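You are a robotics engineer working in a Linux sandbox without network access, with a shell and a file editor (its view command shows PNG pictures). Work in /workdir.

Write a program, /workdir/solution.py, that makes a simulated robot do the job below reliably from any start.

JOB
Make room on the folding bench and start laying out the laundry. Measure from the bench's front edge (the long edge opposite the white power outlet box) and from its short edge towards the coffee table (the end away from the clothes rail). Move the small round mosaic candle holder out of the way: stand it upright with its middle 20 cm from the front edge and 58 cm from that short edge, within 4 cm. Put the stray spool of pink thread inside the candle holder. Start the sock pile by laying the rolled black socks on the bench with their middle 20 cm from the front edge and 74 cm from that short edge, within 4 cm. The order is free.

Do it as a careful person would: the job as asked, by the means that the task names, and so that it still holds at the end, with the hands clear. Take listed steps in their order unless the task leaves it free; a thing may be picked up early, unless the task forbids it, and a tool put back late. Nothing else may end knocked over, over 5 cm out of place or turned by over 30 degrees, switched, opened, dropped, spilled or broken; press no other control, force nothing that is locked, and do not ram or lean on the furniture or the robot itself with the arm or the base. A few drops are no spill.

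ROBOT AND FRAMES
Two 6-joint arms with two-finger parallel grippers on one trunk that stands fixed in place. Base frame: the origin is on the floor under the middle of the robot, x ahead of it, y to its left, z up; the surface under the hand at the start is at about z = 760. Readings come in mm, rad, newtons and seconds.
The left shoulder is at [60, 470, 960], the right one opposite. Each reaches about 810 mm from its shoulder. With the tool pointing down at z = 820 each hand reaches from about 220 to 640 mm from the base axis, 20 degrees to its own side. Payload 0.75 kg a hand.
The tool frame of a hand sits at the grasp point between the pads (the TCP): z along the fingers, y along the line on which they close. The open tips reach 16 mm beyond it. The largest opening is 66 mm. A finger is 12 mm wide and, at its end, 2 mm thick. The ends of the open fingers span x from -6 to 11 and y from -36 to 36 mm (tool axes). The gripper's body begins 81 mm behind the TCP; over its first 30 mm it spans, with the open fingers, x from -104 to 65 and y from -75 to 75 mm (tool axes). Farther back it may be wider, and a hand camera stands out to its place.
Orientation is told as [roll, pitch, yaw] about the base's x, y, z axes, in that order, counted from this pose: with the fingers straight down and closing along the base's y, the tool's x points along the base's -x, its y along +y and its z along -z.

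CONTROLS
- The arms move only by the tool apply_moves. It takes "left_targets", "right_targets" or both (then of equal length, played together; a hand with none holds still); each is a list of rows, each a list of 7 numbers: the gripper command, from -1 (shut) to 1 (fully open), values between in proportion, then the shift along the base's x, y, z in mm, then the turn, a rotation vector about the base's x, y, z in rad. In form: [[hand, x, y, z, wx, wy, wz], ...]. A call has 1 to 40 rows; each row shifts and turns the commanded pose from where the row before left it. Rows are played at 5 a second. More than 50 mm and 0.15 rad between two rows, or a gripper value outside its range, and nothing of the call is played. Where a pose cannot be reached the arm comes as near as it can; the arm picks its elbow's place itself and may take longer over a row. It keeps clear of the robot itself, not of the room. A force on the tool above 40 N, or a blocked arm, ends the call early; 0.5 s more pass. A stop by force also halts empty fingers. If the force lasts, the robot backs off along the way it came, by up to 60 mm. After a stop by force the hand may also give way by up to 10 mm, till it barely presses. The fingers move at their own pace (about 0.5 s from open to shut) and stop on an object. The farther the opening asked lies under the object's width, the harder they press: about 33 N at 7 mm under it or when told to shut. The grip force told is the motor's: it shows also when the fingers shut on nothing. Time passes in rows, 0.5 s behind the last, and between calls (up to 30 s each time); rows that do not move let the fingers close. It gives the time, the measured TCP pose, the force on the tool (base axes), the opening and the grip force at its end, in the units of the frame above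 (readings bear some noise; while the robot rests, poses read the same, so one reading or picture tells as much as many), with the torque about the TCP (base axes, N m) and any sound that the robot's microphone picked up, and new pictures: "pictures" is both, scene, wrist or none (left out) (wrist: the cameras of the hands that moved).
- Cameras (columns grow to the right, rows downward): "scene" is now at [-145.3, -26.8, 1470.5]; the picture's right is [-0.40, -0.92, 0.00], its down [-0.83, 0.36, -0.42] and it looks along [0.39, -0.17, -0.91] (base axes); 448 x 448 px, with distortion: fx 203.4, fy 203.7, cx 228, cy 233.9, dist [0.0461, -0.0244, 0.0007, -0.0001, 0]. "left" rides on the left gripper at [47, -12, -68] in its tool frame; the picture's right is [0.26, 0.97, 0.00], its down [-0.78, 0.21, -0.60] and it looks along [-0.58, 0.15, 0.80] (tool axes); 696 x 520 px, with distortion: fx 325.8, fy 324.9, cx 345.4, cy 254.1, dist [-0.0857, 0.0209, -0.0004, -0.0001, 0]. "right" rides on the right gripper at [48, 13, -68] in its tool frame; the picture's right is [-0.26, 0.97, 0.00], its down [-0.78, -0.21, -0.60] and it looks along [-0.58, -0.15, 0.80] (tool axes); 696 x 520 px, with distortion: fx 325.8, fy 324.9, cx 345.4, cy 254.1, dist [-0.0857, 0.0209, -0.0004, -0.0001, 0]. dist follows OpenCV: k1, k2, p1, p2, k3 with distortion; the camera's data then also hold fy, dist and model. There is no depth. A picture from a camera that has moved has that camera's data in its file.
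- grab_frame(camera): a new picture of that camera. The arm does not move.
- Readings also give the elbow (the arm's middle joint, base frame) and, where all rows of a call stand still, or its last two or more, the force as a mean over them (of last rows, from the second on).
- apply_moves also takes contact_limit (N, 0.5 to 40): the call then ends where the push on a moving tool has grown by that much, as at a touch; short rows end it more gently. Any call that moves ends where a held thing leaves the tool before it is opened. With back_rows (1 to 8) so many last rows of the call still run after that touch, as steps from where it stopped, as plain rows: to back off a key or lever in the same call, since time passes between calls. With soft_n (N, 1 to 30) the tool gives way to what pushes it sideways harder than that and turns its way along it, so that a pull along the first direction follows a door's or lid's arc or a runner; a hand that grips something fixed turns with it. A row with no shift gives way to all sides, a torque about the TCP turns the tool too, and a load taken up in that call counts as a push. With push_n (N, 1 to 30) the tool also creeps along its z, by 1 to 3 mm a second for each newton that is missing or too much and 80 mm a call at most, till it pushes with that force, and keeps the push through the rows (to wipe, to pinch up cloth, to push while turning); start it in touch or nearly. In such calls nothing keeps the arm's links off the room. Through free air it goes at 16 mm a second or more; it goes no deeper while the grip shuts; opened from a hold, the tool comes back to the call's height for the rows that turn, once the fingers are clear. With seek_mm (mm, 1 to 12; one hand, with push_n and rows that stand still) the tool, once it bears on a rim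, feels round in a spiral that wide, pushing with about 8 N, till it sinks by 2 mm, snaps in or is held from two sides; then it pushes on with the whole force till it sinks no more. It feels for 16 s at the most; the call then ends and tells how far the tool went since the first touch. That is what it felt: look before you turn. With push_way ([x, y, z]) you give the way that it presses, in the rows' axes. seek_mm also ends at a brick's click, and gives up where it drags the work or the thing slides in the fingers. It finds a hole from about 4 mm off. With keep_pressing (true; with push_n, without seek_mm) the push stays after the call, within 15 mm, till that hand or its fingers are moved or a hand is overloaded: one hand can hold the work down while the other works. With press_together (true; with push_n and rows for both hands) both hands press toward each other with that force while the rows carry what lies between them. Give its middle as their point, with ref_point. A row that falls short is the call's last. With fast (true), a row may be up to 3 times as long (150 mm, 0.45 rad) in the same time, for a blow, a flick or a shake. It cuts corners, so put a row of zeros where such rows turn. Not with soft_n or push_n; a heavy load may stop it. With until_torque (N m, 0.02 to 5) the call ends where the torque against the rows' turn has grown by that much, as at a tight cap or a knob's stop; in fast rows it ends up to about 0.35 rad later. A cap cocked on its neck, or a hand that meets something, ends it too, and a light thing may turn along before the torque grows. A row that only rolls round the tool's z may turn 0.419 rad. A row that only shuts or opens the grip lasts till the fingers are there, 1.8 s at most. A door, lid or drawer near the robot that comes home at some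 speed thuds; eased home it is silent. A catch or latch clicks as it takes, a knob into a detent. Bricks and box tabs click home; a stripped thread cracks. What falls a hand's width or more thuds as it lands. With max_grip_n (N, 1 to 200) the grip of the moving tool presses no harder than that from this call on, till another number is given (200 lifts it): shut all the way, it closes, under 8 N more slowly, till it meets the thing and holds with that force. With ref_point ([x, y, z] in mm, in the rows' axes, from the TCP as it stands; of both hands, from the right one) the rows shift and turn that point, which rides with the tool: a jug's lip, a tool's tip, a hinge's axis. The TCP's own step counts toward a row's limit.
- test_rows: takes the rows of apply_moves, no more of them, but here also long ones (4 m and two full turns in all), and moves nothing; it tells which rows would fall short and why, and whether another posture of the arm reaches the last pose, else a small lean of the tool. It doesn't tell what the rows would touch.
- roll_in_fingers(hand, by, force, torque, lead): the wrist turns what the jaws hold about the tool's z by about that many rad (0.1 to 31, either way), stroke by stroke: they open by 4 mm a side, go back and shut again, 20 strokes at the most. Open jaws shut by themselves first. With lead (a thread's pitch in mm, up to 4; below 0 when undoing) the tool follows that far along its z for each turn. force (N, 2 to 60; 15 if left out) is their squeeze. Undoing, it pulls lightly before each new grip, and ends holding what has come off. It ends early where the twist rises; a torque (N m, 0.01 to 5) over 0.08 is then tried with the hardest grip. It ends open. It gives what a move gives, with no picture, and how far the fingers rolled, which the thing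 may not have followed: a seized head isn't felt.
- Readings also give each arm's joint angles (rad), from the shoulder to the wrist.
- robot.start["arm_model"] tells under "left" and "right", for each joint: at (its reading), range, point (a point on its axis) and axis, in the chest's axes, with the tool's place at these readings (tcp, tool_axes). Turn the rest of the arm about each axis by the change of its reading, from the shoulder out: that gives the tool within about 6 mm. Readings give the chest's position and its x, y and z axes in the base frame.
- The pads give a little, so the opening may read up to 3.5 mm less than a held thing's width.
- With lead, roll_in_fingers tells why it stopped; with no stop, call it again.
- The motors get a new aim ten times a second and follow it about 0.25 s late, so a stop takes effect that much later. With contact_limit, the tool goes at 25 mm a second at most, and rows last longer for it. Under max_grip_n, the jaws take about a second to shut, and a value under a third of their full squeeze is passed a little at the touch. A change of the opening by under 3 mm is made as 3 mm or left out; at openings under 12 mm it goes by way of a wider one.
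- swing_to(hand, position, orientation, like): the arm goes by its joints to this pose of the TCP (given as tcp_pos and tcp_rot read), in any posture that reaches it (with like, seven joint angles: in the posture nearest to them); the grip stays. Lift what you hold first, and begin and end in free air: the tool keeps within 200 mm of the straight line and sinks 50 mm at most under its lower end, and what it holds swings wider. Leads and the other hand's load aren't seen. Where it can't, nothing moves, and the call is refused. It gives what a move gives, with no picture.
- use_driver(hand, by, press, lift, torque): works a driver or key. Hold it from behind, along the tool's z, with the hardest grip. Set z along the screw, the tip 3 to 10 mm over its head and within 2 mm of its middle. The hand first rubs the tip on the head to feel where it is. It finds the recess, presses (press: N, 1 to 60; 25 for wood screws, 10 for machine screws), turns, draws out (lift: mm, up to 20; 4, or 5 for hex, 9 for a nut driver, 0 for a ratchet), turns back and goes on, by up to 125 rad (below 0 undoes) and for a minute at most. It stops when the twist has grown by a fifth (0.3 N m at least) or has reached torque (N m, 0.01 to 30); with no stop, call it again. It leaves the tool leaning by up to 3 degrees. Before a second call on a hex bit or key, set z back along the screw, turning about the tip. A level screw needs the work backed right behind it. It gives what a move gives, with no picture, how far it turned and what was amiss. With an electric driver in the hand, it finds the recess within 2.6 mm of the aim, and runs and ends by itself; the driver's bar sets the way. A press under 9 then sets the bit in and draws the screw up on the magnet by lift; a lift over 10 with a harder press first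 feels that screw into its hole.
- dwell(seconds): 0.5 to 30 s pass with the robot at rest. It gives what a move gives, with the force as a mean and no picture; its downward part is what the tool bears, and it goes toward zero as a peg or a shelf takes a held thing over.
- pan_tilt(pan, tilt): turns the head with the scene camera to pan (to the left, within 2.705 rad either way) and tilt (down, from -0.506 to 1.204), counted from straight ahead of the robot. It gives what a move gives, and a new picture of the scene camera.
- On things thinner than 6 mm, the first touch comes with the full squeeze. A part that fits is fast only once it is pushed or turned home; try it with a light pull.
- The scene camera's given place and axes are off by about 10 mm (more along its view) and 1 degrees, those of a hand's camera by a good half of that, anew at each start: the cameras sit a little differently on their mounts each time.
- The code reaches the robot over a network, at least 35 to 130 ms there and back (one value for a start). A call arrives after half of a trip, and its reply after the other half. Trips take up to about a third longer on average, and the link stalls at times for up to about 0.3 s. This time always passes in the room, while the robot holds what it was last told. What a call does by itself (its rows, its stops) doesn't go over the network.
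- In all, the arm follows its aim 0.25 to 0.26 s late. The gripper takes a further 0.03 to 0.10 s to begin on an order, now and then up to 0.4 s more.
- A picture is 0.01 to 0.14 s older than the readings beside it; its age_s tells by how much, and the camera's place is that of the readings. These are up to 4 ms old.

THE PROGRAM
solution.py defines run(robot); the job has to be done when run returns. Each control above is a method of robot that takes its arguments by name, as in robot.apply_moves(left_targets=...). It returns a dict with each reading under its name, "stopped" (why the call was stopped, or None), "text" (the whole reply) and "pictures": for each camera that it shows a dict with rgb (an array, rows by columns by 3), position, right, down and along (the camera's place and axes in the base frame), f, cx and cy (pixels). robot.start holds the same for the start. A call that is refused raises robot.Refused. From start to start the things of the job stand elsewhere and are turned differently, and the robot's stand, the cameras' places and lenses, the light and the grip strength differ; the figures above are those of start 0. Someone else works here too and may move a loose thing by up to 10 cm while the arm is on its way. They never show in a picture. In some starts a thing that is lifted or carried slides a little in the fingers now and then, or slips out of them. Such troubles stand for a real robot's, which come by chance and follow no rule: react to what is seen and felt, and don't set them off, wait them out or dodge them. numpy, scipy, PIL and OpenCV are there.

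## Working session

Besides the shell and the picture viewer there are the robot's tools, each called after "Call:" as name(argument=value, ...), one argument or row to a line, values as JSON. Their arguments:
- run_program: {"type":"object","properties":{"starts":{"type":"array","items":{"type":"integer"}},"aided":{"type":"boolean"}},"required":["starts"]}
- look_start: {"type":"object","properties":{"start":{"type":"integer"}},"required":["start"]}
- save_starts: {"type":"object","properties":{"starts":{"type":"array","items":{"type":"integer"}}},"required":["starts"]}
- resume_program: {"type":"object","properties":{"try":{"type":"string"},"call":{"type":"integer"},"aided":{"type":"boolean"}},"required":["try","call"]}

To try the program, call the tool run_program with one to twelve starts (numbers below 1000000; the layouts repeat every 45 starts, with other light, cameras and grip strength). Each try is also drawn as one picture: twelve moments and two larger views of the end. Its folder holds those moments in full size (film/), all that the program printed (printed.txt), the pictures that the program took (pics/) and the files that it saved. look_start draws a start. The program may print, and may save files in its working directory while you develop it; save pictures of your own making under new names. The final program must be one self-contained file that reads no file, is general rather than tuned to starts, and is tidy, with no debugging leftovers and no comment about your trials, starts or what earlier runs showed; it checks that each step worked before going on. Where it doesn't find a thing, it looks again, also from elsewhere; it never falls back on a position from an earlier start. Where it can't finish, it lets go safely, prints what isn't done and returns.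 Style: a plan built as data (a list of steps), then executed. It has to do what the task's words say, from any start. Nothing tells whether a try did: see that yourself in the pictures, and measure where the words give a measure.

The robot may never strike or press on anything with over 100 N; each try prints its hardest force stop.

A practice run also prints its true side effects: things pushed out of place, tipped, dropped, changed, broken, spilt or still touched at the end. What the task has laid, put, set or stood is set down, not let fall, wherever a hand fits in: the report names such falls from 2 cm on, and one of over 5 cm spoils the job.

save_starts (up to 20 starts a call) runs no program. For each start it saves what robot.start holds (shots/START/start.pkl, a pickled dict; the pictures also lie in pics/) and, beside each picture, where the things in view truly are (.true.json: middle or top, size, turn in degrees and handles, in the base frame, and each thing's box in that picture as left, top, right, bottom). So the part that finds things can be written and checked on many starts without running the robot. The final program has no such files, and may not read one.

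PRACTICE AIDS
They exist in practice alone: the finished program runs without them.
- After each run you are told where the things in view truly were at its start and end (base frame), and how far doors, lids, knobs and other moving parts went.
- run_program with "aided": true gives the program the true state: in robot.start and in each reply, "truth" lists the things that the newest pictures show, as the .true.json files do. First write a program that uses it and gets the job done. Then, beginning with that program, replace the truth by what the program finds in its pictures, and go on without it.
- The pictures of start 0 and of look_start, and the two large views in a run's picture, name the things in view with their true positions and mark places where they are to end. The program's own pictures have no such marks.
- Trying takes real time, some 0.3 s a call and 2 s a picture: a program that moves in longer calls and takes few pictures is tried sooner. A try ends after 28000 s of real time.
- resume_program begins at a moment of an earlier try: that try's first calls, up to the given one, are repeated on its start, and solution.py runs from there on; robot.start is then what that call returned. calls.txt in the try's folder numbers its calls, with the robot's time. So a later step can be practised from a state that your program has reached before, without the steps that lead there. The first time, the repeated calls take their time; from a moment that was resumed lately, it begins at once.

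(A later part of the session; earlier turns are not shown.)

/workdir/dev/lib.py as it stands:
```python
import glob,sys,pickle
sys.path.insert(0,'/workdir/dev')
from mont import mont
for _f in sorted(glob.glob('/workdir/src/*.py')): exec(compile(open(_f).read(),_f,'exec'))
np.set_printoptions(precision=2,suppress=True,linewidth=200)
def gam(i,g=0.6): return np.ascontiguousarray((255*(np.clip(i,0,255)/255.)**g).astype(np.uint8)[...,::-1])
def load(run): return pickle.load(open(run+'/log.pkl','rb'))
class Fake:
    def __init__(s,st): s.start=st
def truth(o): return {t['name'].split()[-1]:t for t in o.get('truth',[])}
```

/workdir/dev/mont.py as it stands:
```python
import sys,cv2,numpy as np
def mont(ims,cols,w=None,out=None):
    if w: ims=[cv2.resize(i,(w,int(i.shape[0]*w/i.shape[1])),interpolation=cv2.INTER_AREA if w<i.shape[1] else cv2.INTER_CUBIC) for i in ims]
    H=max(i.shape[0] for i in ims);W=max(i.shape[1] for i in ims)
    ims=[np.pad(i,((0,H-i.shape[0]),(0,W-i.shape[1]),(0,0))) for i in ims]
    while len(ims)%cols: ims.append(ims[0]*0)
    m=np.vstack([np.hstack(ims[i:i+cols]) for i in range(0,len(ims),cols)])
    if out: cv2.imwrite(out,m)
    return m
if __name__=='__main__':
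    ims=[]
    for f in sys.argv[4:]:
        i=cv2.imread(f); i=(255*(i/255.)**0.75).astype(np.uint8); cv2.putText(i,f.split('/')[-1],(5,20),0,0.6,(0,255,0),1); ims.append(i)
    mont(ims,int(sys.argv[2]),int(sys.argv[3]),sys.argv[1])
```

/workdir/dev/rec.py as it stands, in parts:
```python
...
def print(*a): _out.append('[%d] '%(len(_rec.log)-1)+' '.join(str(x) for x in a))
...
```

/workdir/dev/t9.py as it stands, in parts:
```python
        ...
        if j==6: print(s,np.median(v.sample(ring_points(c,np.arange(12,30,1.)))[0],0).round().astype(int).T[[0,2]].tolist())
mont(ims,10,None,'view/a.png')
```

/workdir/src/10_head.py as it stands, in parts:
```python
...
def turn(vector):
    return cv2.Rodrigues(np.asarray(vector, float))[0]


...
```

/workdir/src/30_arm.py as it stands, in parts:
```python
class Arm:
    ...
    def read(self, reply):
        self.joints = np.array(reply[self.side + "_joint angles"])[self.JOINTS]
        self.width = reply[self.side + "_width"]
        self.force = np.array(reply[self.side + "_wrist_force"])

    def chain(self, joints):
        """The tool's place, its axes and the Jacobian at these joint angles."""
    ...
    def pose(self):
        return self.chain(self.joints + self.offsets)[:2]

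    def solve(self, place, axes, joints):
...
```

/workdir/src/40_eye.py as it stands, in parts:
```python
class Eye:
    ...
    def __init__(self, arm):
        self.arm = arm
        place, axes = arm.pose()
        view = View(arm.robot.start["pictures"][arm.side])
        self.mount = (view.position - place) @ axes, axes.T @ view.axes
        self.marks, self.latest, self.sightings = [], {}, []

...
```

```bash
cd /workdir && grep -v -e reach -e truth runs/007_start5/out.txt | sed 's/\.0\b//g; s/  */ /g'; for s in 12 16 15; do echo == $s; grep -e '] in ' -e '] shut' -e '] wait' -e '] open' -e '] out' -e miss -e 'spool shut' -e 'off' -e 'ins -' -e 'ins 0' -e rel runs/007_start$s/out.txt | sed 's/\.0\b//g; s/  */ /g'; done; cat > dev/pics.py <<'E'
from lib import *
run=sys.argv[1];L=load(run);ids=[int(x) for x in sys.argv[3:]];ims=[]
for i,(n,k,o) in enumerate(L):
    for c,p in o['pictures'].items():
        if (i in ids) or (not ids and i and c!='scene'):
            im=gam(p['rgb'],.7);cv2.putText(im,str(i),(5,45),0,1.5,(0,255,0),3);ims.append(im[:360,90:610] if c!='scene' else im)
w=int(sys.argv[2]);mont(ims,min(len(ims),1600//w),w,'view/a.png')
E
python3 dev/pics.py runs/007_start5 260
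```

```text
[3] True
[4] note candle holder 0 [np.float64(0.1)] [0. 0.12 0.15 0.07 0.05 0. ] [ 419.92 -186.77 829.86] [ 420.29 -186.74 828. ]
[6] note candle holder 0 [np.float64(0.1), np.float64(0.8)] [-0. 0.13 0.12 2.82 -1.31 0.28] [ 415.43 -164.39 827.87] [ 415.39 -164.41 828. ]
[8] note candle holder 0 [np.float64(1.7), np.float64(2.1)] [-0. -0.05 -0.14 2.2 -1.59 1.21] [ 422.27 -164.7 827.26] [ 421.26 -164.31 828. ]
[10] note candle holder 0 [np.float64(2.2), np.float64(2.3)] [-0. -0.09 -0.17 2.23 -1.61 1.14] [ 421.7 -163.84 827.84] [ 421.49 -163.76 828. ]
[14] miss [ 0.94 6.96 12.15]
[15] in w 22.7 F [-2.4 4.2 15.2] tcp [ 439.89 -172.5 835.63] [([421, -171, 795], 4), ([522, -205, 781], 0)]
[17] shut w 3.5 F [ 0.8 3.7 10.2] tcp [ 441.45 -175.51 830.35] [([427, -172, 795], 3), ([522, -205, 781], 0)]
[19] lift w 3.4 F [ -2.1 -2.9 -10.5] tcp [ 441.15 -169.91 887.96] [([426, -167, 853], 2), ([522, -205, 781], 0)]
[21] wait w 3.4 F [ -2.1 -2.9 -10.5] tcp [ 441.15 -169.91 887.96] [([427, -166, 854], 2), ([522, -205, 781], 0)]
[24] down w 3.4 F [-12. -13.6 2.4] tcp [ 440.98 -176.41 836.3 ] [([427, -174, 801], 1), ([522, -205, 781], 0)]
[26] down w 3.4 F [ -9.3 -10.7 3.1] tcp [ 441.08 -175.95 832.25] [([427, -174, 796], 1), ([522, -205, 781], 0)]
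[28] down w 3.4 F [ -9.1 -10.2 8.4] tcp [ 441.7 -175.5 830.84] [([427, -173, 795], 2), ([522, -205, 781], 0)]
[30] open w 20.9 F [-4.1 -3.3 9.4] tcp [ 444.1 -174.63 832.19] [([427, -171, 795], 3), ([522, -205, 781], 0)]
[32] out w 22.4 F [-0.9 -2. -8.7] tcp [ 421.43 -152.93 864.66] [([427, -173, 794], 0), ([522, -205, 781], 0)]
[34] note candle holder 1 [np.float64(2.8), np.float64(22.3)] [-0. -0.07 -0.13 2.21 -1.58 1.19] [ 427.91 -165.29 830.52] [ 428.82 -165.14 828. ]
[36] note thread spool 2 [np.float64(3)] [-0. -0.04 -0.13 2.2 -1.55 1.22] [ 523.05 -196.65 804.53] [ 523.51 -196.54 803. ]
[38] note thread spool 2 [np.float64(3.5), np.float64(3.5)] [-0. 0.04 -0.13 2.17 -1.46 1.34] [ 522.73 -197.18 804.17] [ 523.24 -197.13 803. ]
[40] note thread spool 2 [np.float64(4.1), np.float64(4.2)] [-0. 0.1 -0.12 2.19 -1.36 1.37] [ 522.04 -197.57 804.08] [ 522.56 -197.52 803. ]
[47] spool shut w 26.7 F [18.3 11.3 0. ] tcp [ 524.2 -195.73 809.93] [([427, -173, 794], 0), ([522, -205, 782], 0)]
[47] off [1.65 1.79 6.93]
[49] spool lift w 26.7 F [-2.5 -0.5 -8.6] tcp [ 527.26 -195.63 906.15] [([427, -173, 794], 0), ([524, -204, 878], 1)]
[55] over w 26.7 F [-15. -12.3 -3. ] tcp [ 431.49 -162.26 888.13] [([427, -173, 794], 0), ([429, -171, 859], 0)]
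[57] ins 30 w 26.7 F [2.7 2.7 6.9] tcp [ 432.28 -161.66 865.84] [([427, -173, 794], 0), ([431, -170, 837], 0)]
[59] ins 15 w 26.7 F [3.2 2.8 5.6] tcp [ 432.6 -162.66 851.37] [([427, -173, 794], 0), ([430, -171, 821], 0)]
[61] ins 5 w 26.7 F [3.9 3.2 5.7] tcp [ 430.97 -161.88 840.97] [([427, -173, 794], 0), ([429, -170, 811], 1)]
[63] ins 0 w 26.6 F [ 3.3 3.4 13. ] tcp [ 432.09 -161.28 838.51] [([427, -172, 795], 1), ([430, -169, 810], 1)]
[65] ins -5 w 26.6 F [ 2.7 3.2 17.4] tcp [ 433.97 -159.72 839.52] [([428, -171, 795], 3), ([432, -168, 810], 1)]
[67] rel w 26.6 F [-1.5 -0.4 14.9] tcp [ 434.47 -160.34 839.52] [([428, -171, 795], 3), ([432, -168, 810], 1)]
[69] rel w 26.6 F [ 0.2 -0.4 15.3] tcp [ 434.47 -160.34 839.52] [([428, -171, 795], 3), ([432, -168, 810], 1)]
[72] end w 26.9 F [ -0.3 -1.3 -10.6] tcp [ 433.35 -162.5 888.58] [([427, -172, 794], 0), ([431, -170, 859], 1)]
== 12
[15] miss [-0.2 0.05 5.58]
[16] in w 24.1 F [3.4 5.2 7.2] tcp [ 402.31 -113.62 828.58] [([383, -103, 794], 0), ([548, -180, 781], 0)]
[18] shut w 3.1 F [3.2 1.6 4.2] tcp [ 402.04 -116.03 825.2 ] [([372, -97, 809], 42), ([548, -180, 781], 0)]
[22] wait w 3.1 F [ -2.3 -1.6 -11.4] tcp [ 402.73 -115.33 884.84] [([374, -96, 871], 42), ([548, -180, 781], 0)]
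[31] open w 22 F [4.7 4.7 0.3] tcp [ 401.4 -117.19 820.89] [([368, -99, 798], 41), ([548, -180, 781], 0)]
[33] out w 22 F [ 0.4 -0.7 -9.7] tcp [ 401.29 -117.43 868.95] [([368, -99, 798], 41), ([548, -180, 781], 0)]
[45] spool shut w 26.6 F [13.2 7. 8. ] tcp [ 551.11 -174.01 811.36] [([368, -99, 798], 41), ([548, -180, 782], 0)]
[45] off [2.75 1.36 8.36]
[60] rel w 29.7 F [-4.9 -5. 7.9] tcp [ 396.5 -112.15 848.88] [([377, -103, 797], 56), ([380, -106, 783], 73)]
[62] rel w 32.9 F [-8.9 -9.7 5.5] tcp [ 396.88 -111.75 848.94] [([377, -103, 797], 54), ([380, -105, 783], 72)]
== 16
[13] miss [-0.85 -0.03 1.95]
[14] in w 24 F [3.1 6.8 5.7] tcp [417.66 -50.61 825.15] [([392, -36, 794], 0), ([494, -182, 781], 0)]
[16] shut w 3.1 F [2.9 4.6 3.2] tcp [416.95 -52.1 821.96] [([389, -34, 798], 15), ([494, -182, 781], 0)]
[20] wait w 3.1 F [ -0.9 -2.8 -10. ] tcp [417.61 -50.74 877.01] [([388, -32, 855], 16), ([494, -182, 781], 0)]
[29] open w 21.9 F [3.4 5. 0.8] tcp [416.16 -50.84 822.81] [([382, -30, 796], 6), ([494, -182, 781], 0)]
[31] out w 21.9 F [-0.8 -3.6 -8.3] tcp [398.56 -37.62 862.1 ] [([382, -31, 794], 0), ([494, -182, 781], 0)]
[47] spool shut w 26.5 F [7.1 3.1 6.2] tcp [ 500.83 -184.89 810.94] [([382, -31, 794], 0), ([495, -182, 782], 1)]
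[47] off [4.09 1.72 7.94]
[60] ins 0 w 26.5 F [ 5.7 6.3 10.3] tcp [389.9 -31.48 839.34] [([382, -31, 794], 0), ([383, -30, 808], 1)]
[62] ins -5 w 26.4 F [10.6 12.6 17.2] tcp [390.26 -31. 839.34] [([382, -31, 794], 0), ([383, -30, 808], 1)]
[64] rel w 26.4 F [3.5 3.3 0. ] tcp [389.92 -31.45 838.77] [([383, -31, 794], 0), ([383, -30, 808], 1)]
[66] rel w 26.4 F [2.6 2.5 0.4] tcp [389.92 -31.45 838.77] [([383, -31, 794], 0), ([383, -30, 808], 1)]
== 15
[14] miss [-2.75 10.38 15.99]
[15] in w 22.6 F [ 3. 18.3 11.6] tcp [ 443.25 -141.03 839.74] [([424, -131, 795], 2), ([539, -157, 781], 0)]
[17] shut w 3.5 F [-0.4 1.4 7.8] tcp [ 446.71 -148.88 835.04] [([432, -138, 795], 4), ([539, -157, 781], 0)]
[21] wait w 3.5 F [-0.1 -1.2 -9.8] tcp [ 445.93 -139.83 898.28] [([434, -134, 857], 6), ([539, -157, 781], 0)]
[30] open w 20.9 F [-5.6 -6.7 10.7] tcp [ 451.97 -147.39 839.84] [([437, -142, 796], 5), ([539, -157, 781], 0)]
[32] out w 22.3 F [-1.8 -5.5 -7.1] tcp [ 425.85 -120.09 865.51] [([438, -145, 794], 0), ([539, -157, 781], 0)]
[48] spool shut w 26.4 F [-7.1 -3.7 -0.4] tcp [ 547.95 -160.42 816.65] [([438, -145, 794], 0), ([538, -157, 783], 0)]
[48] off [ 4.34 2.51 13.65]
[62] ins 0 w 26.4 F [-4.3 -5.4 3.4] tcp [ 446.55 -148.84 840.69] [([438, -145, 794], 0), ([437, -147, 807], 1)]
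[64] ins -5 w 26.4 F [1.5 1.1 6.7] tcp [ 446.67 -148.74 837.63] [([438, -145, 794], 0), ([437, -147, 804], 1)]
[66] ins -10 w 26.4 F [ 5.9 5. 14.8] tcp [ 447.01 -147.98 837.08] [([438, -145, 794], 0), ([437, -146, 803], 1)]
[68] ins -15 w 26.4 F [ 6. 5.2 18.9] tcp [ 448.11 -146.59 837.25] [([439, -144, 795], 2), ([439, -144, 804], 1)]
[70] rel w 26.4 F [-0.4 -0.5 16. ] tcp [ 448.42 -146.33 837.26] [([439, -144, 795], 2), ([439, -144, 804], 1)]
[72] rel w 26.4 F [-0.6 -0.7 15.6] tcp [ 448.19 -146.06 837.26] [([439, -144, 795], 2), ([439, -144, 804], 1)]
```

View /workdir/view/a.png

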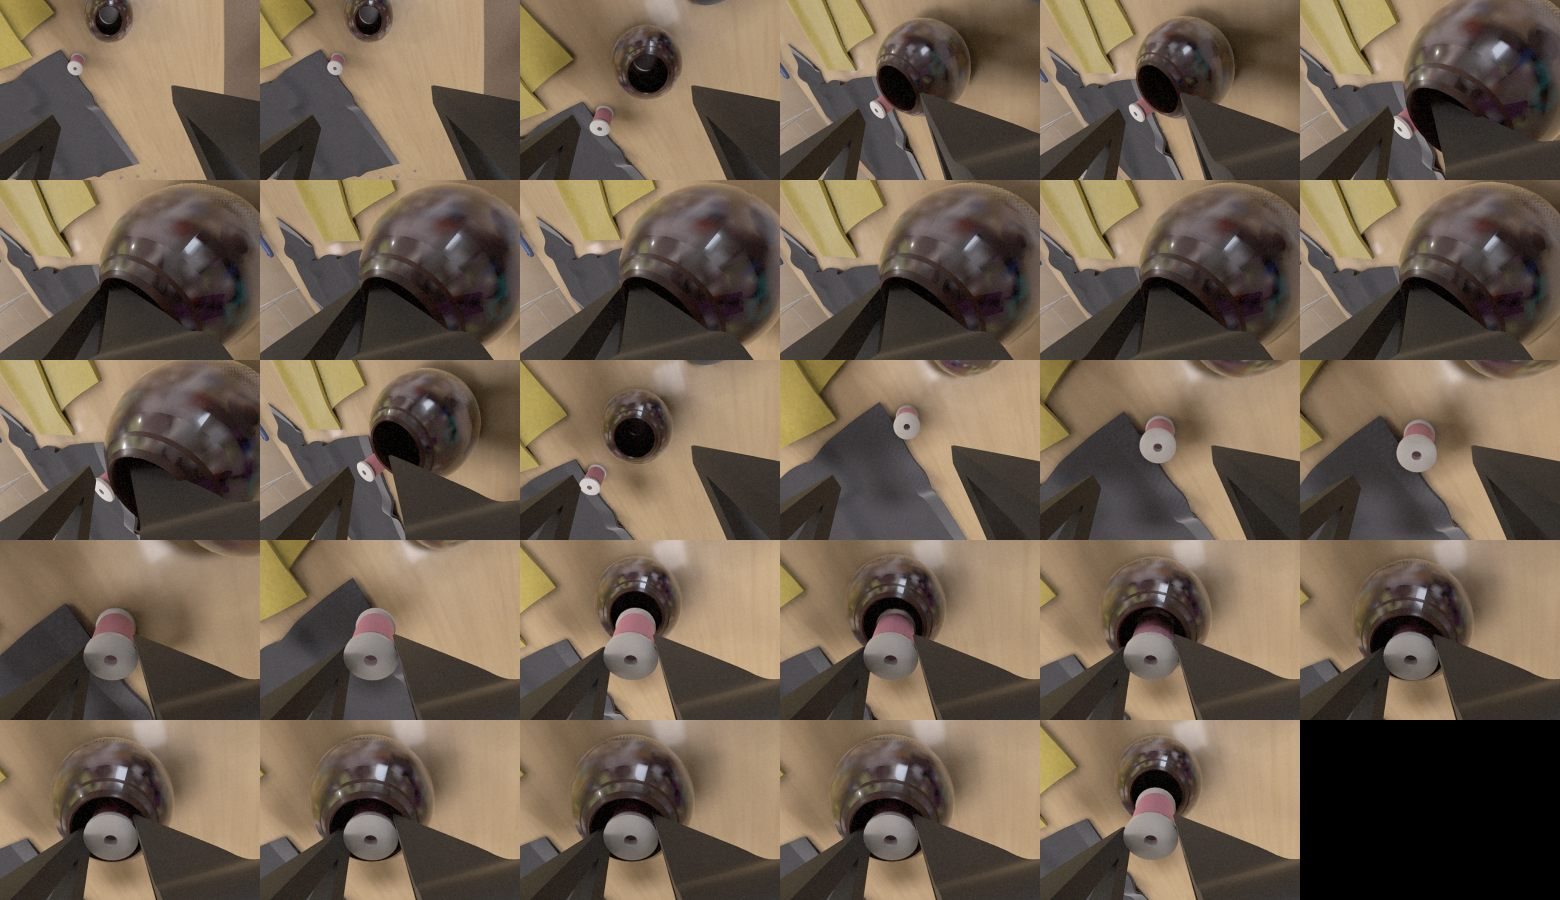

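```bash
cd /workdir && cat > dev/t13.py <<'E'
from lib import *
np.set_printoptions(precision=1)
for run in ['005_start0']+['006_start%d'%s for s in (2,3,5,12,16,32)]:
    L=load('runs/'+run);s=L[0][2];a=Arm(Fake(s),'right');p,R=a.pose();q=a.joints;D=[]
    for n,k,o in L:
        if 'right_targets' not in k or n!='apply_moves':continue
        for r in k['right_targets']:
            p=p+r[1:4];R=turn(r[4:])@R
        was=a.joints;a.read(o);q=a.solve(p,R,a.joints)
        if q is None or abs(q[4])<.3: continue
        _,Rm,Jm=a.chain(a.joints);tau=Jm[:3].T@a.force/1000+Jm[3:].T@o['right_ft_torque']
        lev=(Jm[:3]+np.cross(Jm[3:].T,-200*Rm[:,2]).T)[2]
        D.append([1000*(q-a.joints),tau,1000*(a.joints-was),lev])
    D=np.array(D);print(run,len(D))
    for j in (0,1,2,4):
        A=np.c_[D[:,1,j],np.ones(len(D)),D[:,3,j]/100*(j in(1,2))];c=np.linalg.lstsq(A,D[:,0,j],rcond=None)[0]
        line='  j%d lag/tau %.1f c %.1f lev %.1f rms %.1f |'%(j,*c,np.std(A@c-D[:,0,j]))
        for lo,hi in((3,30),(30,9999)):
          for sg in(1,-1):
            m=(D[:,2,j]*sg>lo)&(D[:,2,j]*sg<=hi);line+=' %+d: lag %.1f(%.1f) tau %.2f(%.2f)'%(sg*lo,D[m,0,j].mean(),D[m,0,j].std(),D[m,1,j].mean(),D[m,1,j].std())
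        if j in(1,2) or run[-2:] in('t5','12'):print(line)
E
python3 dev/t13.py
```

```text
005_start0 102
  j1 lag/tau -1.6 c 23.0 lev 6.8 rms 14.4 | +3: lag 12.5(5.2) tau 0.83(1.96) -3: lag -16.8(13.2) tau 1.44(1.90) +30: lag 15.8(7.2) tau 0.37(2.00) -30: lag -9.2(2.1) tau 1.23(1.47)
  j2 lag/tau -1.5 c 20.3 lev 11.4 rms 4.3 | +3: lag -3.9(4.5) tau -4.83(1.01) -3: lag -18.5(4.3) tau 4.72(1.85) +30: lag -2.7(5.0) tau -3.85(1.69) -30: lag -19.4(4.3) tau 4.80(1.60)
006_start2 54
  j1 lag/tau -0.2 c -5.4 lev 0.8 rms 17.0 | +3: lag 3.7(9.1) tau 0.33(1.56) -3: lag -30.3(5.2) tau 0.44(1.44) +30: lag 4.1(9.1) tau 0.55(2.24) -30: lag -22.1(11.1) tau 1.18(1.71)
  j2 lag/tau -1.6 c -19.9 lev -2.7 rms 4.9 | +3: lag -5.3(5.7) tau -4.07(2.18) -3: lag -21.7(5.0) tau 5.09(0.98) +30: lag -5.1(2.9) tau -3.00(2.75) -30: lag -20.0(6.8) tau 4.45(2.91)
006_start3 59
  j1 lag/tau -1.9 c -11.5 lev -1.9 rms 19.7 | +3: lag 12.9(2.8) tau 0.27(1.71) -3: lag -29.1(7.9) tau 0.57(0.84) +30: lag 11.1(4.0) tau 0.95(2.14) -30: lag -22.3(14.6) tau 1.21(1.68)
  j2 lag/tau -1.9 c -3.3 lev 3.1 rms 5.9 | +3: lag -6.2(6.6) tau -3.62(1.64) -3: lag -22.4(6.0) tau 4.91(1.46) +30: lag -4.0(5.4) tau -3.50(2.63) -30: lag -19.6(10.0) tau 4.42(2.75)
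006_start5 76
  j0 lag/tau -0.6 c 1.5 lev 0.0 rms 3.7 | +3: lag 3.7(3.6) tau 0.13(1.08) -3: lag -0.6(3.0) tau -0.12(1.08) +30: lag 4.1(2.6) tau -0.41(1.16) -30: lag -2.2(2.5) tau 0.72(0.84)
  j1 lag/tau -1.2 c -27.2 lev -4.9 rms 19.8 | +3: lag 12.9(8.1) tau 0.13(1.92) -3: lag -28.2(5.1) tau 0.87(1.65) +30: lag 13.1(5.2) tau 0.99(2.32) -30: lag -17.7(17.9) tau 1.21(1.90)
  j2 lag/tau -1.8 c -34.9 lev -7.0 rms 6.6 | +3: lag -6.3(5.1) tau -4.27(1.93) -3: lag -25.4(7.4) tau 5.55(1.31) +30: lag -8.2(6.3) tau -3.14(3.20) -30: lag -21.2(7.6) tau 4.90(3.16)
  j4 lag/tau 0.7 c 7.7 lev 0.0 rms 5.5 | +3: lag 10.9(3.1) tau 0.90(2.90) -3: lag 4.7(4.5) tau -1.87(2.74) +30: lag 10.0(4.5) tau 2.64(2.49) -30: lag 4.1(4.6) tau -1.01(2.19)
006_start12 78
  j0 lag/tau -0.5 c 0.7 lev 0.0 rms 3.2 | +3: lag 2.7(2.7) tau -0.23(0.95) -3: lag -0.2(2.9) tau 0.07(0.62) +30: lag 4.1(2.2) tau -0.60(1.14) -30: lag -2.6(1.4) tau 0.86(1.03)
  j1 lag/tau -0.7 c -18.4 lev -2.2 rms 18.9 | +3: lag 7.6(6.4) tau 0.41(2.46) -3: lag -30.9(4.6) tau 0.96(2.27) +30: lag 10.5(5.5) tau 1.57(2.46) -30: lag -24.3(13.7) tau 1.63(2.04)
  j2 lag/tau -1.7 c -4.2 lev 2.3 rms 7.4 | +3: lag -6.4(8.3) tau -3.97(3.37) -3: lag -18.6(7.2) tau 4.77(2.22) +30: lag -3.1(7.5) tau -3.17(3.54) -30: lag -20.3(10.6) tau 5.46(2.85)
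  j4 lag/tau 1.1 c 4.6 lev 0.0 rms 7.3 | +3: lag 12.3(4.9) tau 2.15(3.00) -3: lag 0.1(5.8) tau -1.81(2.10) +30: lag 8.6(7.6) tau 2.89(2.78) -30: lag 0.4(6.4) tau -0.82(3.13)
006_start16 63
  j1 lag/tau 1.8 c 2.1 lev 0.8 rms 19.5 | +3: lag 16.9(3.2) tau 1.34(2.58) -3: lag -25.0(6.2) tau -0.03(2.44) +30: lag 14.7(10.6) tau 1.64(2.56) -30: lag -12.5(15.4) tau 1.04(2.03)
  j2 lag/tau -1.6 c 56.6 lev 28.0 rms 14.3 | +3: lag -16.5(8.3) tau -3.58(3.49) -3: lag -34.0(11.9) tau 3.45(3.19) +30: lag -14.7(10.1) tau -4.51(3.09) -30: lag -34.1(15.7) tau 5.31(3.30)
006_start32 59
  j1 lag/tau 0.4 c -27.5 lev -5.9 rms 22.4 | +3: lag 20.5(17.3) tau 1.91(1.07) -3: lag -16.7(13.2) tau 0.22(2.17) +30: lag 22.8(12.4) tau 1.12(2.57) -30: lag -19.7(12.9) tau 1.01(1.97)
  j2 lag/tau -1.6 c 180.8 lev 72.2 rms 21.1 | +3: lag -21.3(16.7) tau -3.39(2.60) -3: lag -27.1(10.4) tau 3.99(1.41) +30: lag -17.3(10.4) tau -3.06(3.91) -30: lag -47.4(33.0) tau 4.29(2.97)
```

```bash
cd /workdir && sed -i "s|tau=Jm\[:3\].T@a.force/1000+Jm\[3:\].T@o\['right_ft_torque'\]|tau=(Jm[:3]+np.cross(Jm[3:].T,-200*Rm[:,2]).T).T@a.force/1000|; s/for j in (0,1,2,4)/for j in (0,1,2)/; s/for s in (2,3,5,12,16,32)/for s in (2,3,5,12)/" dev/t13.py && cat >> dev/t13.py <<'E'
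    for j in(1,2):
        for sg in(1,-1):
            m=D[:,2,j]*sg>3;c=np.polyfit(-D[m,3,j]/100,D[m,1,j],1);print('    j',j,sg,'tau=%.2f*lev+%.2f'%tuple(c),'rms %.2f'%np.std(np.polyval(c,-D[m,3,j]/100)-D[m,1,j]),end='')
    print()
E
python3 dev/t13.py
```

```text
005_start0 102
  j1 lag/tau -6.7 c 29.3 lev 7.0 rms 2.9 | +3: lag 12.5(5.2) tau -1.73(0.42) -3: lag -16.8(13.2) tau 2.97(1.06) +30: lag 15.8(7.2) tau -1.92(0.37) -30: lag -9.2(2.1) tau 2.92(0.26)
  j2 lag/tau -3.4 c 19.1 lev 10.6 rms 3.9 | +3: lag -3.9(4.5) tau -1.98(0.19) -3: lag -18.5(4.3) tau 2.37(0.36) +30: lag -2.7(5.0) tau -1.95(0.27) -30: lag -19.4(4.3) tau 2.43(0.33)
    j 1 1 tau=-0.14*lev+-1.22 rms 0.38    j 1 -1 tau=0.53*lev+1.10 rms 0.73    j 2 1 tau=0.33*lev+-2.88 rms 0.22    j 2 -1 tau=0.41*lev+1.25 rms 0.34
006_start2 54
  j1 lag/tau -6.9 c 3.5 lev 2.3 rms 3.8 | +3: lag 3.7(9.1) tau -1.31(1.37) -3: lag -30.3(5.2) tau 3.43(0.44) +30: lag 4.1(9.1) tau -1.47(1.18) -30: lag -22.1(11.1) tau 2.32(1.70)
  j2 lag/tau -3.5 c -32.5 lev -7.3 rms 5.2 | +3: lag -5.3(5.7) tau -1.54(0.93) -3: lag -21.7(5.0) tau 2.65(0.36) +30: lag -5.1(2.9) tau -1.87(1.16) -30: lag -20.0(6.8) tau 2.24(1.17)
    j 1 1 tau=0.54*lev+-3.81 rms 1.24    j 1 -1 tau=1.31*lev+-2.45 rms 1.02    j 2 1 tau=2.68*lev+-9.18 rms 0.96    j 2 -1 tau=0.83*lev+0.01 rms 1.00
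006_start3 59
  j1 lag/tau -7.5 c 14.2 lev 3.9 rms 4.0 | +3: lag 12.9(2.8) tau -2.08(0.47) -3: lag -29.1(7.9) tau 3.56(0.45) +30: lag 11.1(4.0) tau -1.91(0.37) -30: lag -22.3(14.6) tau 2.90(1.68)
  j2 lag/tau -3.9 c 0.8 lev 4.6 rms 7.2 | +3: lag -6.2(6.6) tau -1.49(0.53) -3: lag -22.4(6.0) tau 1.96(0.39) +30: lag -4.0(5.4) tau -1.69(0.91) -30: lag -19.6(10.0) tau 1.79(1.12)
    j 1 1 tau=-0.17*lev+-1.22 rms 0.40    j 1 -1 tau=1.14*lev+-1.31 rms 0.97    j 2 1 tau=1.27*lev+-5.09 rms 0.71    j 2 -1 tau=0.42*lev+0.67 rms 0.89
006_start5 76
  j0 lag/tau -5.1 c 1.4 lev 0.0 rms 3.3 | +3: lag 3.7(3.6) tau -0.24(0.43) -3: lag -0.6(3.0) tau 0.24(0.26) +30: lag 4.1(2.6) tau -0.21(0.26) -30: lag -2.2(2.5) tau 0.28(0.20)
  j1 lag/tau -7.2 c 5.2 lev 1.4 rms 4.0 | +3: lag 12.9(8.1) tau -1.91(1.22) -3: lag -28.2(5.1) tau 3.77(0.35) +30: lag 13.1(5.2) tau -2.08(0.39) -30: lag -17.7(17.9) tau 2.16(2.41)
  j2 lag/tau -4.1 c -39.1 lev -8.7 rms 7.2 | +3: lag -6.3(5.1) tau -1.61(0.68) -3: lag -25.4(7.4) tau 2.41(0.33) +30: lag -8.2(6.3) tau -1.84(1.37) -30: lag -21.2(7.6) tau 2.28(1.20)
    j 1 1 tau=-0.36*lev+-0.27 rms 0.89    j 1 -1 tau=2.20*lev+-6.11 rms 1.36    j 2 1 tau=1.88*lev+-6.92 rms 0.93    j 2 -1 tau=-0.27*lev+3.11 rms 0.89
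006_start12 78
  j0 lag/tau -3.2 c 0.8 lev 0.0 rms 3.0 | +3: lag 2.7(2.7) tau -0.20(0.32) -3: lag -0.2(2.9) tau 0.25(0.24) +30: lag 4.1(2.2) tau -0.30(0.13) -30: lag -2.6(1.4) tau 0.37(0.32)
  j1 lag/tau -7.1 c 7.8 lev 2.7 rms 4.5 | +3: lag 7.6(6.4) tau -1.83(0.95) -3: lag -30.9(4.6) tau 3.78(0.36) +30: lag 10.5(5.5) tau -2.08(0.35) -30: lag -24.3(13.7) tau 3.12(1.75)
  j2 lag/tau -3.7 c 5.2 lev 5.5 rms 7.9 | +3: lag -6.4(8.3) tau -1.60(1.00) -3: lag -18.6(7.2) tau 2.29(0.83) +30: lag -3.1(7.5) tau -1.36(1.78) -30: lag -20.3(10.6) tau 2.12(1.04)
    j 1 1 tau=0.01*lev+-2.00 rms 0.74    j 1 -1 tau=1.65*lev+-3.88 rms 0.75    j 2 1 tau=3.13*lev+-10.41 rms 1.35    j 2 -1 tau=-1.53*lev+6.65 rms 0.92
```

```bash
cd /workdir && cat > dev/t14.py <<'E'
from lib import *
np.set_printoptions(precision=0,formatter={'float':lambda x:'%4.0f'%x})
run=sys.argv[1];lo,hi=map(int,sys.argv[2:4])
L=load(run);s=L[0][2];a=Arm(Fake(s),'right');p,R=a.pose();q=a.joints
for i,(n,k,o) in enumerate(L):
    if 'right_targets' not in k or n!='apply_moves':continue
    for r in k['right_targets']:
        p=p+r[1:4];R=turn(r[4:])@R
    was=a.joints;a.read(o);q0=q;q=a.solve(p,R,a.joints)
    _,Rm,Jm=a.chain(a.joints);tau=(Jm[:3]+np.cross(Jm[3:].T,-200*Rm[:,2]).T).T@a.force/1000
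    if lo<=i<=hi:print(i,len(k['right_targets']),'dc',1000*(q-q0),'dq',1000*(a.joints-was),'lag',1000*(q-a.joints),'tau',10*tau[:3])
E
python3 dev/t14.py runs/007_start15 36 47;  python3 dev/t14.py runs/007_start15 49 66; grep reach runs/007_start15/out.txt | tail -12 | cut -c1-42 | paste - - -
```

```text
37 4 dc [ -14    6  188   -5 -185  -12] dq [ -14   -6  200   -5 -197  -12] lag [  -4   23  -48   -5   27   -3] tau [   3  -18  -10]
39 2 dc [   1   38  -60   -0   16    9] dq [   0   40  -50   -4   14    5] lag [  -3   21  -57   -1   29    1] tau [   3  -26   14]
41 2 dc [   6   27   36    3  -56    2] dq [   0   30   15    2  -49    2] lag [   3   18  -36   -0   23    1] tau [  -2  -30  -15]
42 2 dc [   2    3  -20    1   12   -0] dq [   3    4   -8    3   10   -2] lag [   2   16  -48   -2   25    2] tau [   2  -19   10]
43 3 dc [  -1   10   47   -4  -51    2] dq [   0    8   31   -3  -50   -2] lag [   1   18  -32   -3   23    6] tau [   2  -25  -18]
44 2 dc [  -1    8  -26    1   18    4] dq [   0   11  -12    2   15    7] lag [  -1   15  -47   -4   27    2] tau [  -2  -17   18]
45 2 dc [  -1  -33   17   -1  -12   -9] dq [   0    0   14   -4  -12   -9] lag [  -2  -18  -44   -1   27    2] tau [   1   31  -12]
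46 2 dc [  -1   -2  -30    4   16   12] dq [  -2    0  -32    4   23   14] lag [  -1  -20  -42   -2   20   -0] tau [   7   37   16]
47 5 dc [  -0   -0    0    0   -0   -0] dq [   0   -5    7    0   -4   -1] lag [  -1  -15  -49   -2   24    1] tau [   4   -2    6]
49 5 dc [   1   18 -296   -0  311  -13] dq [   0   -9 -270    0  297  -11] lag [  -0   12  -75   -2   38   -1] tau [   1   11   15]
51 6 dc [ 131 -469  771   -4 -338   22] dq [ 128 -422  700    0 -304   16] lag [   3  -35   -4   -6    4    5] tau [  -4   34  -18]
52 3 dc [   1   51   67   -1  -77    1] dq [   2    5   77   -2  -83    3] lag [   2   11  -14   -5   10    2] tau [  -2  -17  -18]
53 2 dc [  -1   21  -33    1   16   -6] dq [   0   21  -21    0   15   -3] lag [   0   10  -26   -4   11   -1] tau [  -2  -16   24]
55 5 dc [  -1   24   56    1  -74    1] dq [   0   21   45    0  -70    0] lag [  -1   13  -15   -4    7    0] tau [   0  -28  -20]
57 4 dc [  -1   18   20    1  -39    1] dq [   0   17   23    0  -40    0] lag [  -2   14  -17   -3    8    1] tau [   2  -22  -19]
59 3 dc [  -1   13    1    1  -25    1] dq [  -4   18    0    2  -22   -7] lag [   1   10  -17   -4    5    8] tau [   2  -24   -7]
61 3 dc [   5    7   17   -1  -12    5] dq [   4   10    8   -6  -13    8] lag [   2    6   -8    1    6    5] tau [  -7  -23   -1]
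63 2 dc [  -1    7    5    1  -12   -0] dq [   0    5    2    0   -7    0] lag [   0    8   -5    2    0    5] tau [  -1  -32  -21]
65 2 dc [  -1    7    5   -0  -12   -0] dq [   0    0    2    2   -7    0] lag [  -1   15   -1    0   -5    4] tau [   0  -68  -50]
[11]   reach 0 [-0.7 -0.8 -4.5] [-0.01  0.	[12]   reach 1 [ 0.4 -1.4 -0.1] [-0.01  0.	[13]   reach 2 [ 1.  -0.4 -0.5] [ 0. -0. -
[41]   reach 0 [ 1.  -0.8  0. ] [ 0. -0. -	[42]   reach 1 [-0.7  0.9  0.1] [0. 0. 0.]	[43]   reach 0 [0.4 0.8 1.4] [ 0.   -0.01 
[44]   reach 1 [-1.1  0.4 -1.5] [-0.    0.	[45]   reach 2 [-1.8 -1.  -5.6] [-0.01  0.	[46]   reach 3 [1.7 0.7 3.8] [ 0.   -0.   
[52]   reach 0 [-1.7 -0.9  5.2] [ 0.01 -0.	[53]   reach 1 [-0.5  0.2  0.7] [-0.  0.  	
```

```bash
cd /workdir && cat > dev/t15.py <<'E'
from lib import *
S=[]
for run in ['005_start0']+['006_start%d'%s for s in (2,3,5,12,16,32)]:
    L=load('runs/'+run);s=L[0][2];a=Arm(Fake(s),'right')
    for n,k,o in L:
        if 'right_targets' not in k or n!='apply_moves':continue
        was=a.joints;a.read(o);rows=np.array(k['right_targets'])
        if len(rows)<2:continue
        _,Rm,Jm=a.chain(a.joints)
        if abs(a.joints[4])<.3:continue
        v=np.linalg.solve(Jm,rows[-2,1:]) if len(rows)>2 else a.joints-was
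        S.append((run,Rm,Jm,a.force,np.array(o['right_ft_torque']),v,a.joints))
def wrist(h): return lambda R,J,F,T:((J[:3]+np.cross(J[3:].T,-h*R[:,2]).T).T@F)[:3]/1000
H={'w200':wrist(200),'w150':wrist(150),'w100':wrist(100),'tcp':wrist(0),'ls':lambda R,J,F,T:np.linalg.solve(J[:3,:3],J[:3]@J[:3].T@F)/1000}
for nm,f in H.items():
    tau=np.array([f(*s[1:5]) for s in S]);v=np.array([s[5] for s in S]);line=nm
    for j in range(3):
        for sg in(1,-1):
            m=v[:,j]*sg>.006;line+=' | j%d%+d %s'%(j,sg,np.percentile(tau[m,j],[15,50,85]).round(1))
    print(line)
tau=np.array([H['w200'](*s[1:5]) for s in S]);lev=np.array([-s[2][2,1] for s in S]);runs=np.array([s[0] for s in S]);q=np.array([s[6] for s in S])
for r in sorted(set(runs)): print(r,[np.median(tau[(runs==r)&(v[:,j]*sg>.006),j]).round(2).item() for j in range(3) for sg in(1,-1)])
for lo in range(250,600,70): print(lo,[np.median(tau[(lev>lo)&(lev<lo+70)&(v[:,j]*sg>.006),j]).round(2).item() for j in range(3) for sg in(1,-1)])
for lo in np.arange(0.3,2.4,.3): print('elbow %.1f'%lo,np.percentile([np.linalg.norm(s[3]) for s in S if lo<s[6][2]<lo+.3]+[0],[50,90,100]))
E
python3 dev/t15.py 2>/dev/null
```

```text
w200 | j0+1 [-0.6 -0.3 -0.1] | j0-1 [0.1 0.4 0.6] | j1+1 [-2.4 -1.9 -1.5] | j1-1 [2.9 3.5 4. ] | j2+1 [-2.2 -1.9 -1.4] | j2-1 [1.5 2.3 2.8]
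w150 | j0+1 [-0.6 -0.3  0. ] | j0-1 [0.1 0.4 0.8] | j1+1 [-2.3 -0.9 -0.4] | j1-1 [2.  2.6 3.7] | j2+1 [-3.1 -2.6 -2.1] | j2-1 [2.3 3.1 3.6]
w100 | j0+1 [-0.6 -0.3  0.1] | j0-1 [0.1 0.4 1.1] | j1+1 [-2.5 -0.1  0.8] | j1-1 [0.8 1.6 3.7] | j2+1 [-4.2 -3.3 -2.4] | j2-1 [2.7 4.  4.8]
tcp | j0+1 [-0.6 -0.3  0.1] | j0-1 [0.1 0.4 1.4] | j1+1 [-2.8  1.5  3.4] | j1-1 [-1.4 -0.2  3.8] | j2+1 [-6.5 -5.  -2.7] | j2-1 [3.2 5.8 7.3]
ls | j0+1 [-0.7 -0.4  0.1] | j0-1 [0.1 0.5 1.3] | j1+1 [-2.6 -0.4  0.6] | j1-1 [0.8 1.5 3.7] | j2+1 [-10.5  -7.1  -3.4] | j2-1 [ 3.5  8.8 13.1]
005_start0 [-0.25, 0.16, -1.76, 3.16, -1.99, 2.4]
006_start12 [-0.27, 0.37, -1.98, 3.73, -1.95, 2.54]
006_start16 [-0.5, 0.27, -1.64, 3.5, -1.63, 2.1]
006_start2 [-0.23, 0.28, -1.75, 3.04, -2.21, 2.74]
006_start3 [-0.38, 0.44, -1.85, 3.53, -1.9, 2.24]
006_start32 [-0.47, 0.46, -2.25, 3.77, -1.61, 1.53]
006_start5 [-0.11, 0.41, -2.09, 3.48, -2.08, 2.51]
250 [-0.36, 0.19, -1.75, 3.07, -1.99, 2.14]
320 [-0.15, 0.26, -1.59, 3.26, -1.97, 2.52]
390 [-0.35, 0.47, -1.78, 3.48, -2.1, 2.67]
460 [-0.21, 0.37, -1.97, 3.59, -1.96, 2.44]
530 [-0.42, 0.37, -2.14, 3.74, -1.38, 1.56]
elbow 0.3 [33.02 35.18 35.54]
elbow 0.6 [27.02 34.42 36.1 ]
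elbow 0.9 [23.63 28.89 31.92]
elbow 1.2 [18.17 23.06 26.02]
elbow 1.5 [10.83 19.16 21.48]
elbow 1.8 [14.08 17.67 18.57]
elbow 2.1 [ 9.71 12.92 15.62]
elbow 2.4 [0. 0. 0.]
```

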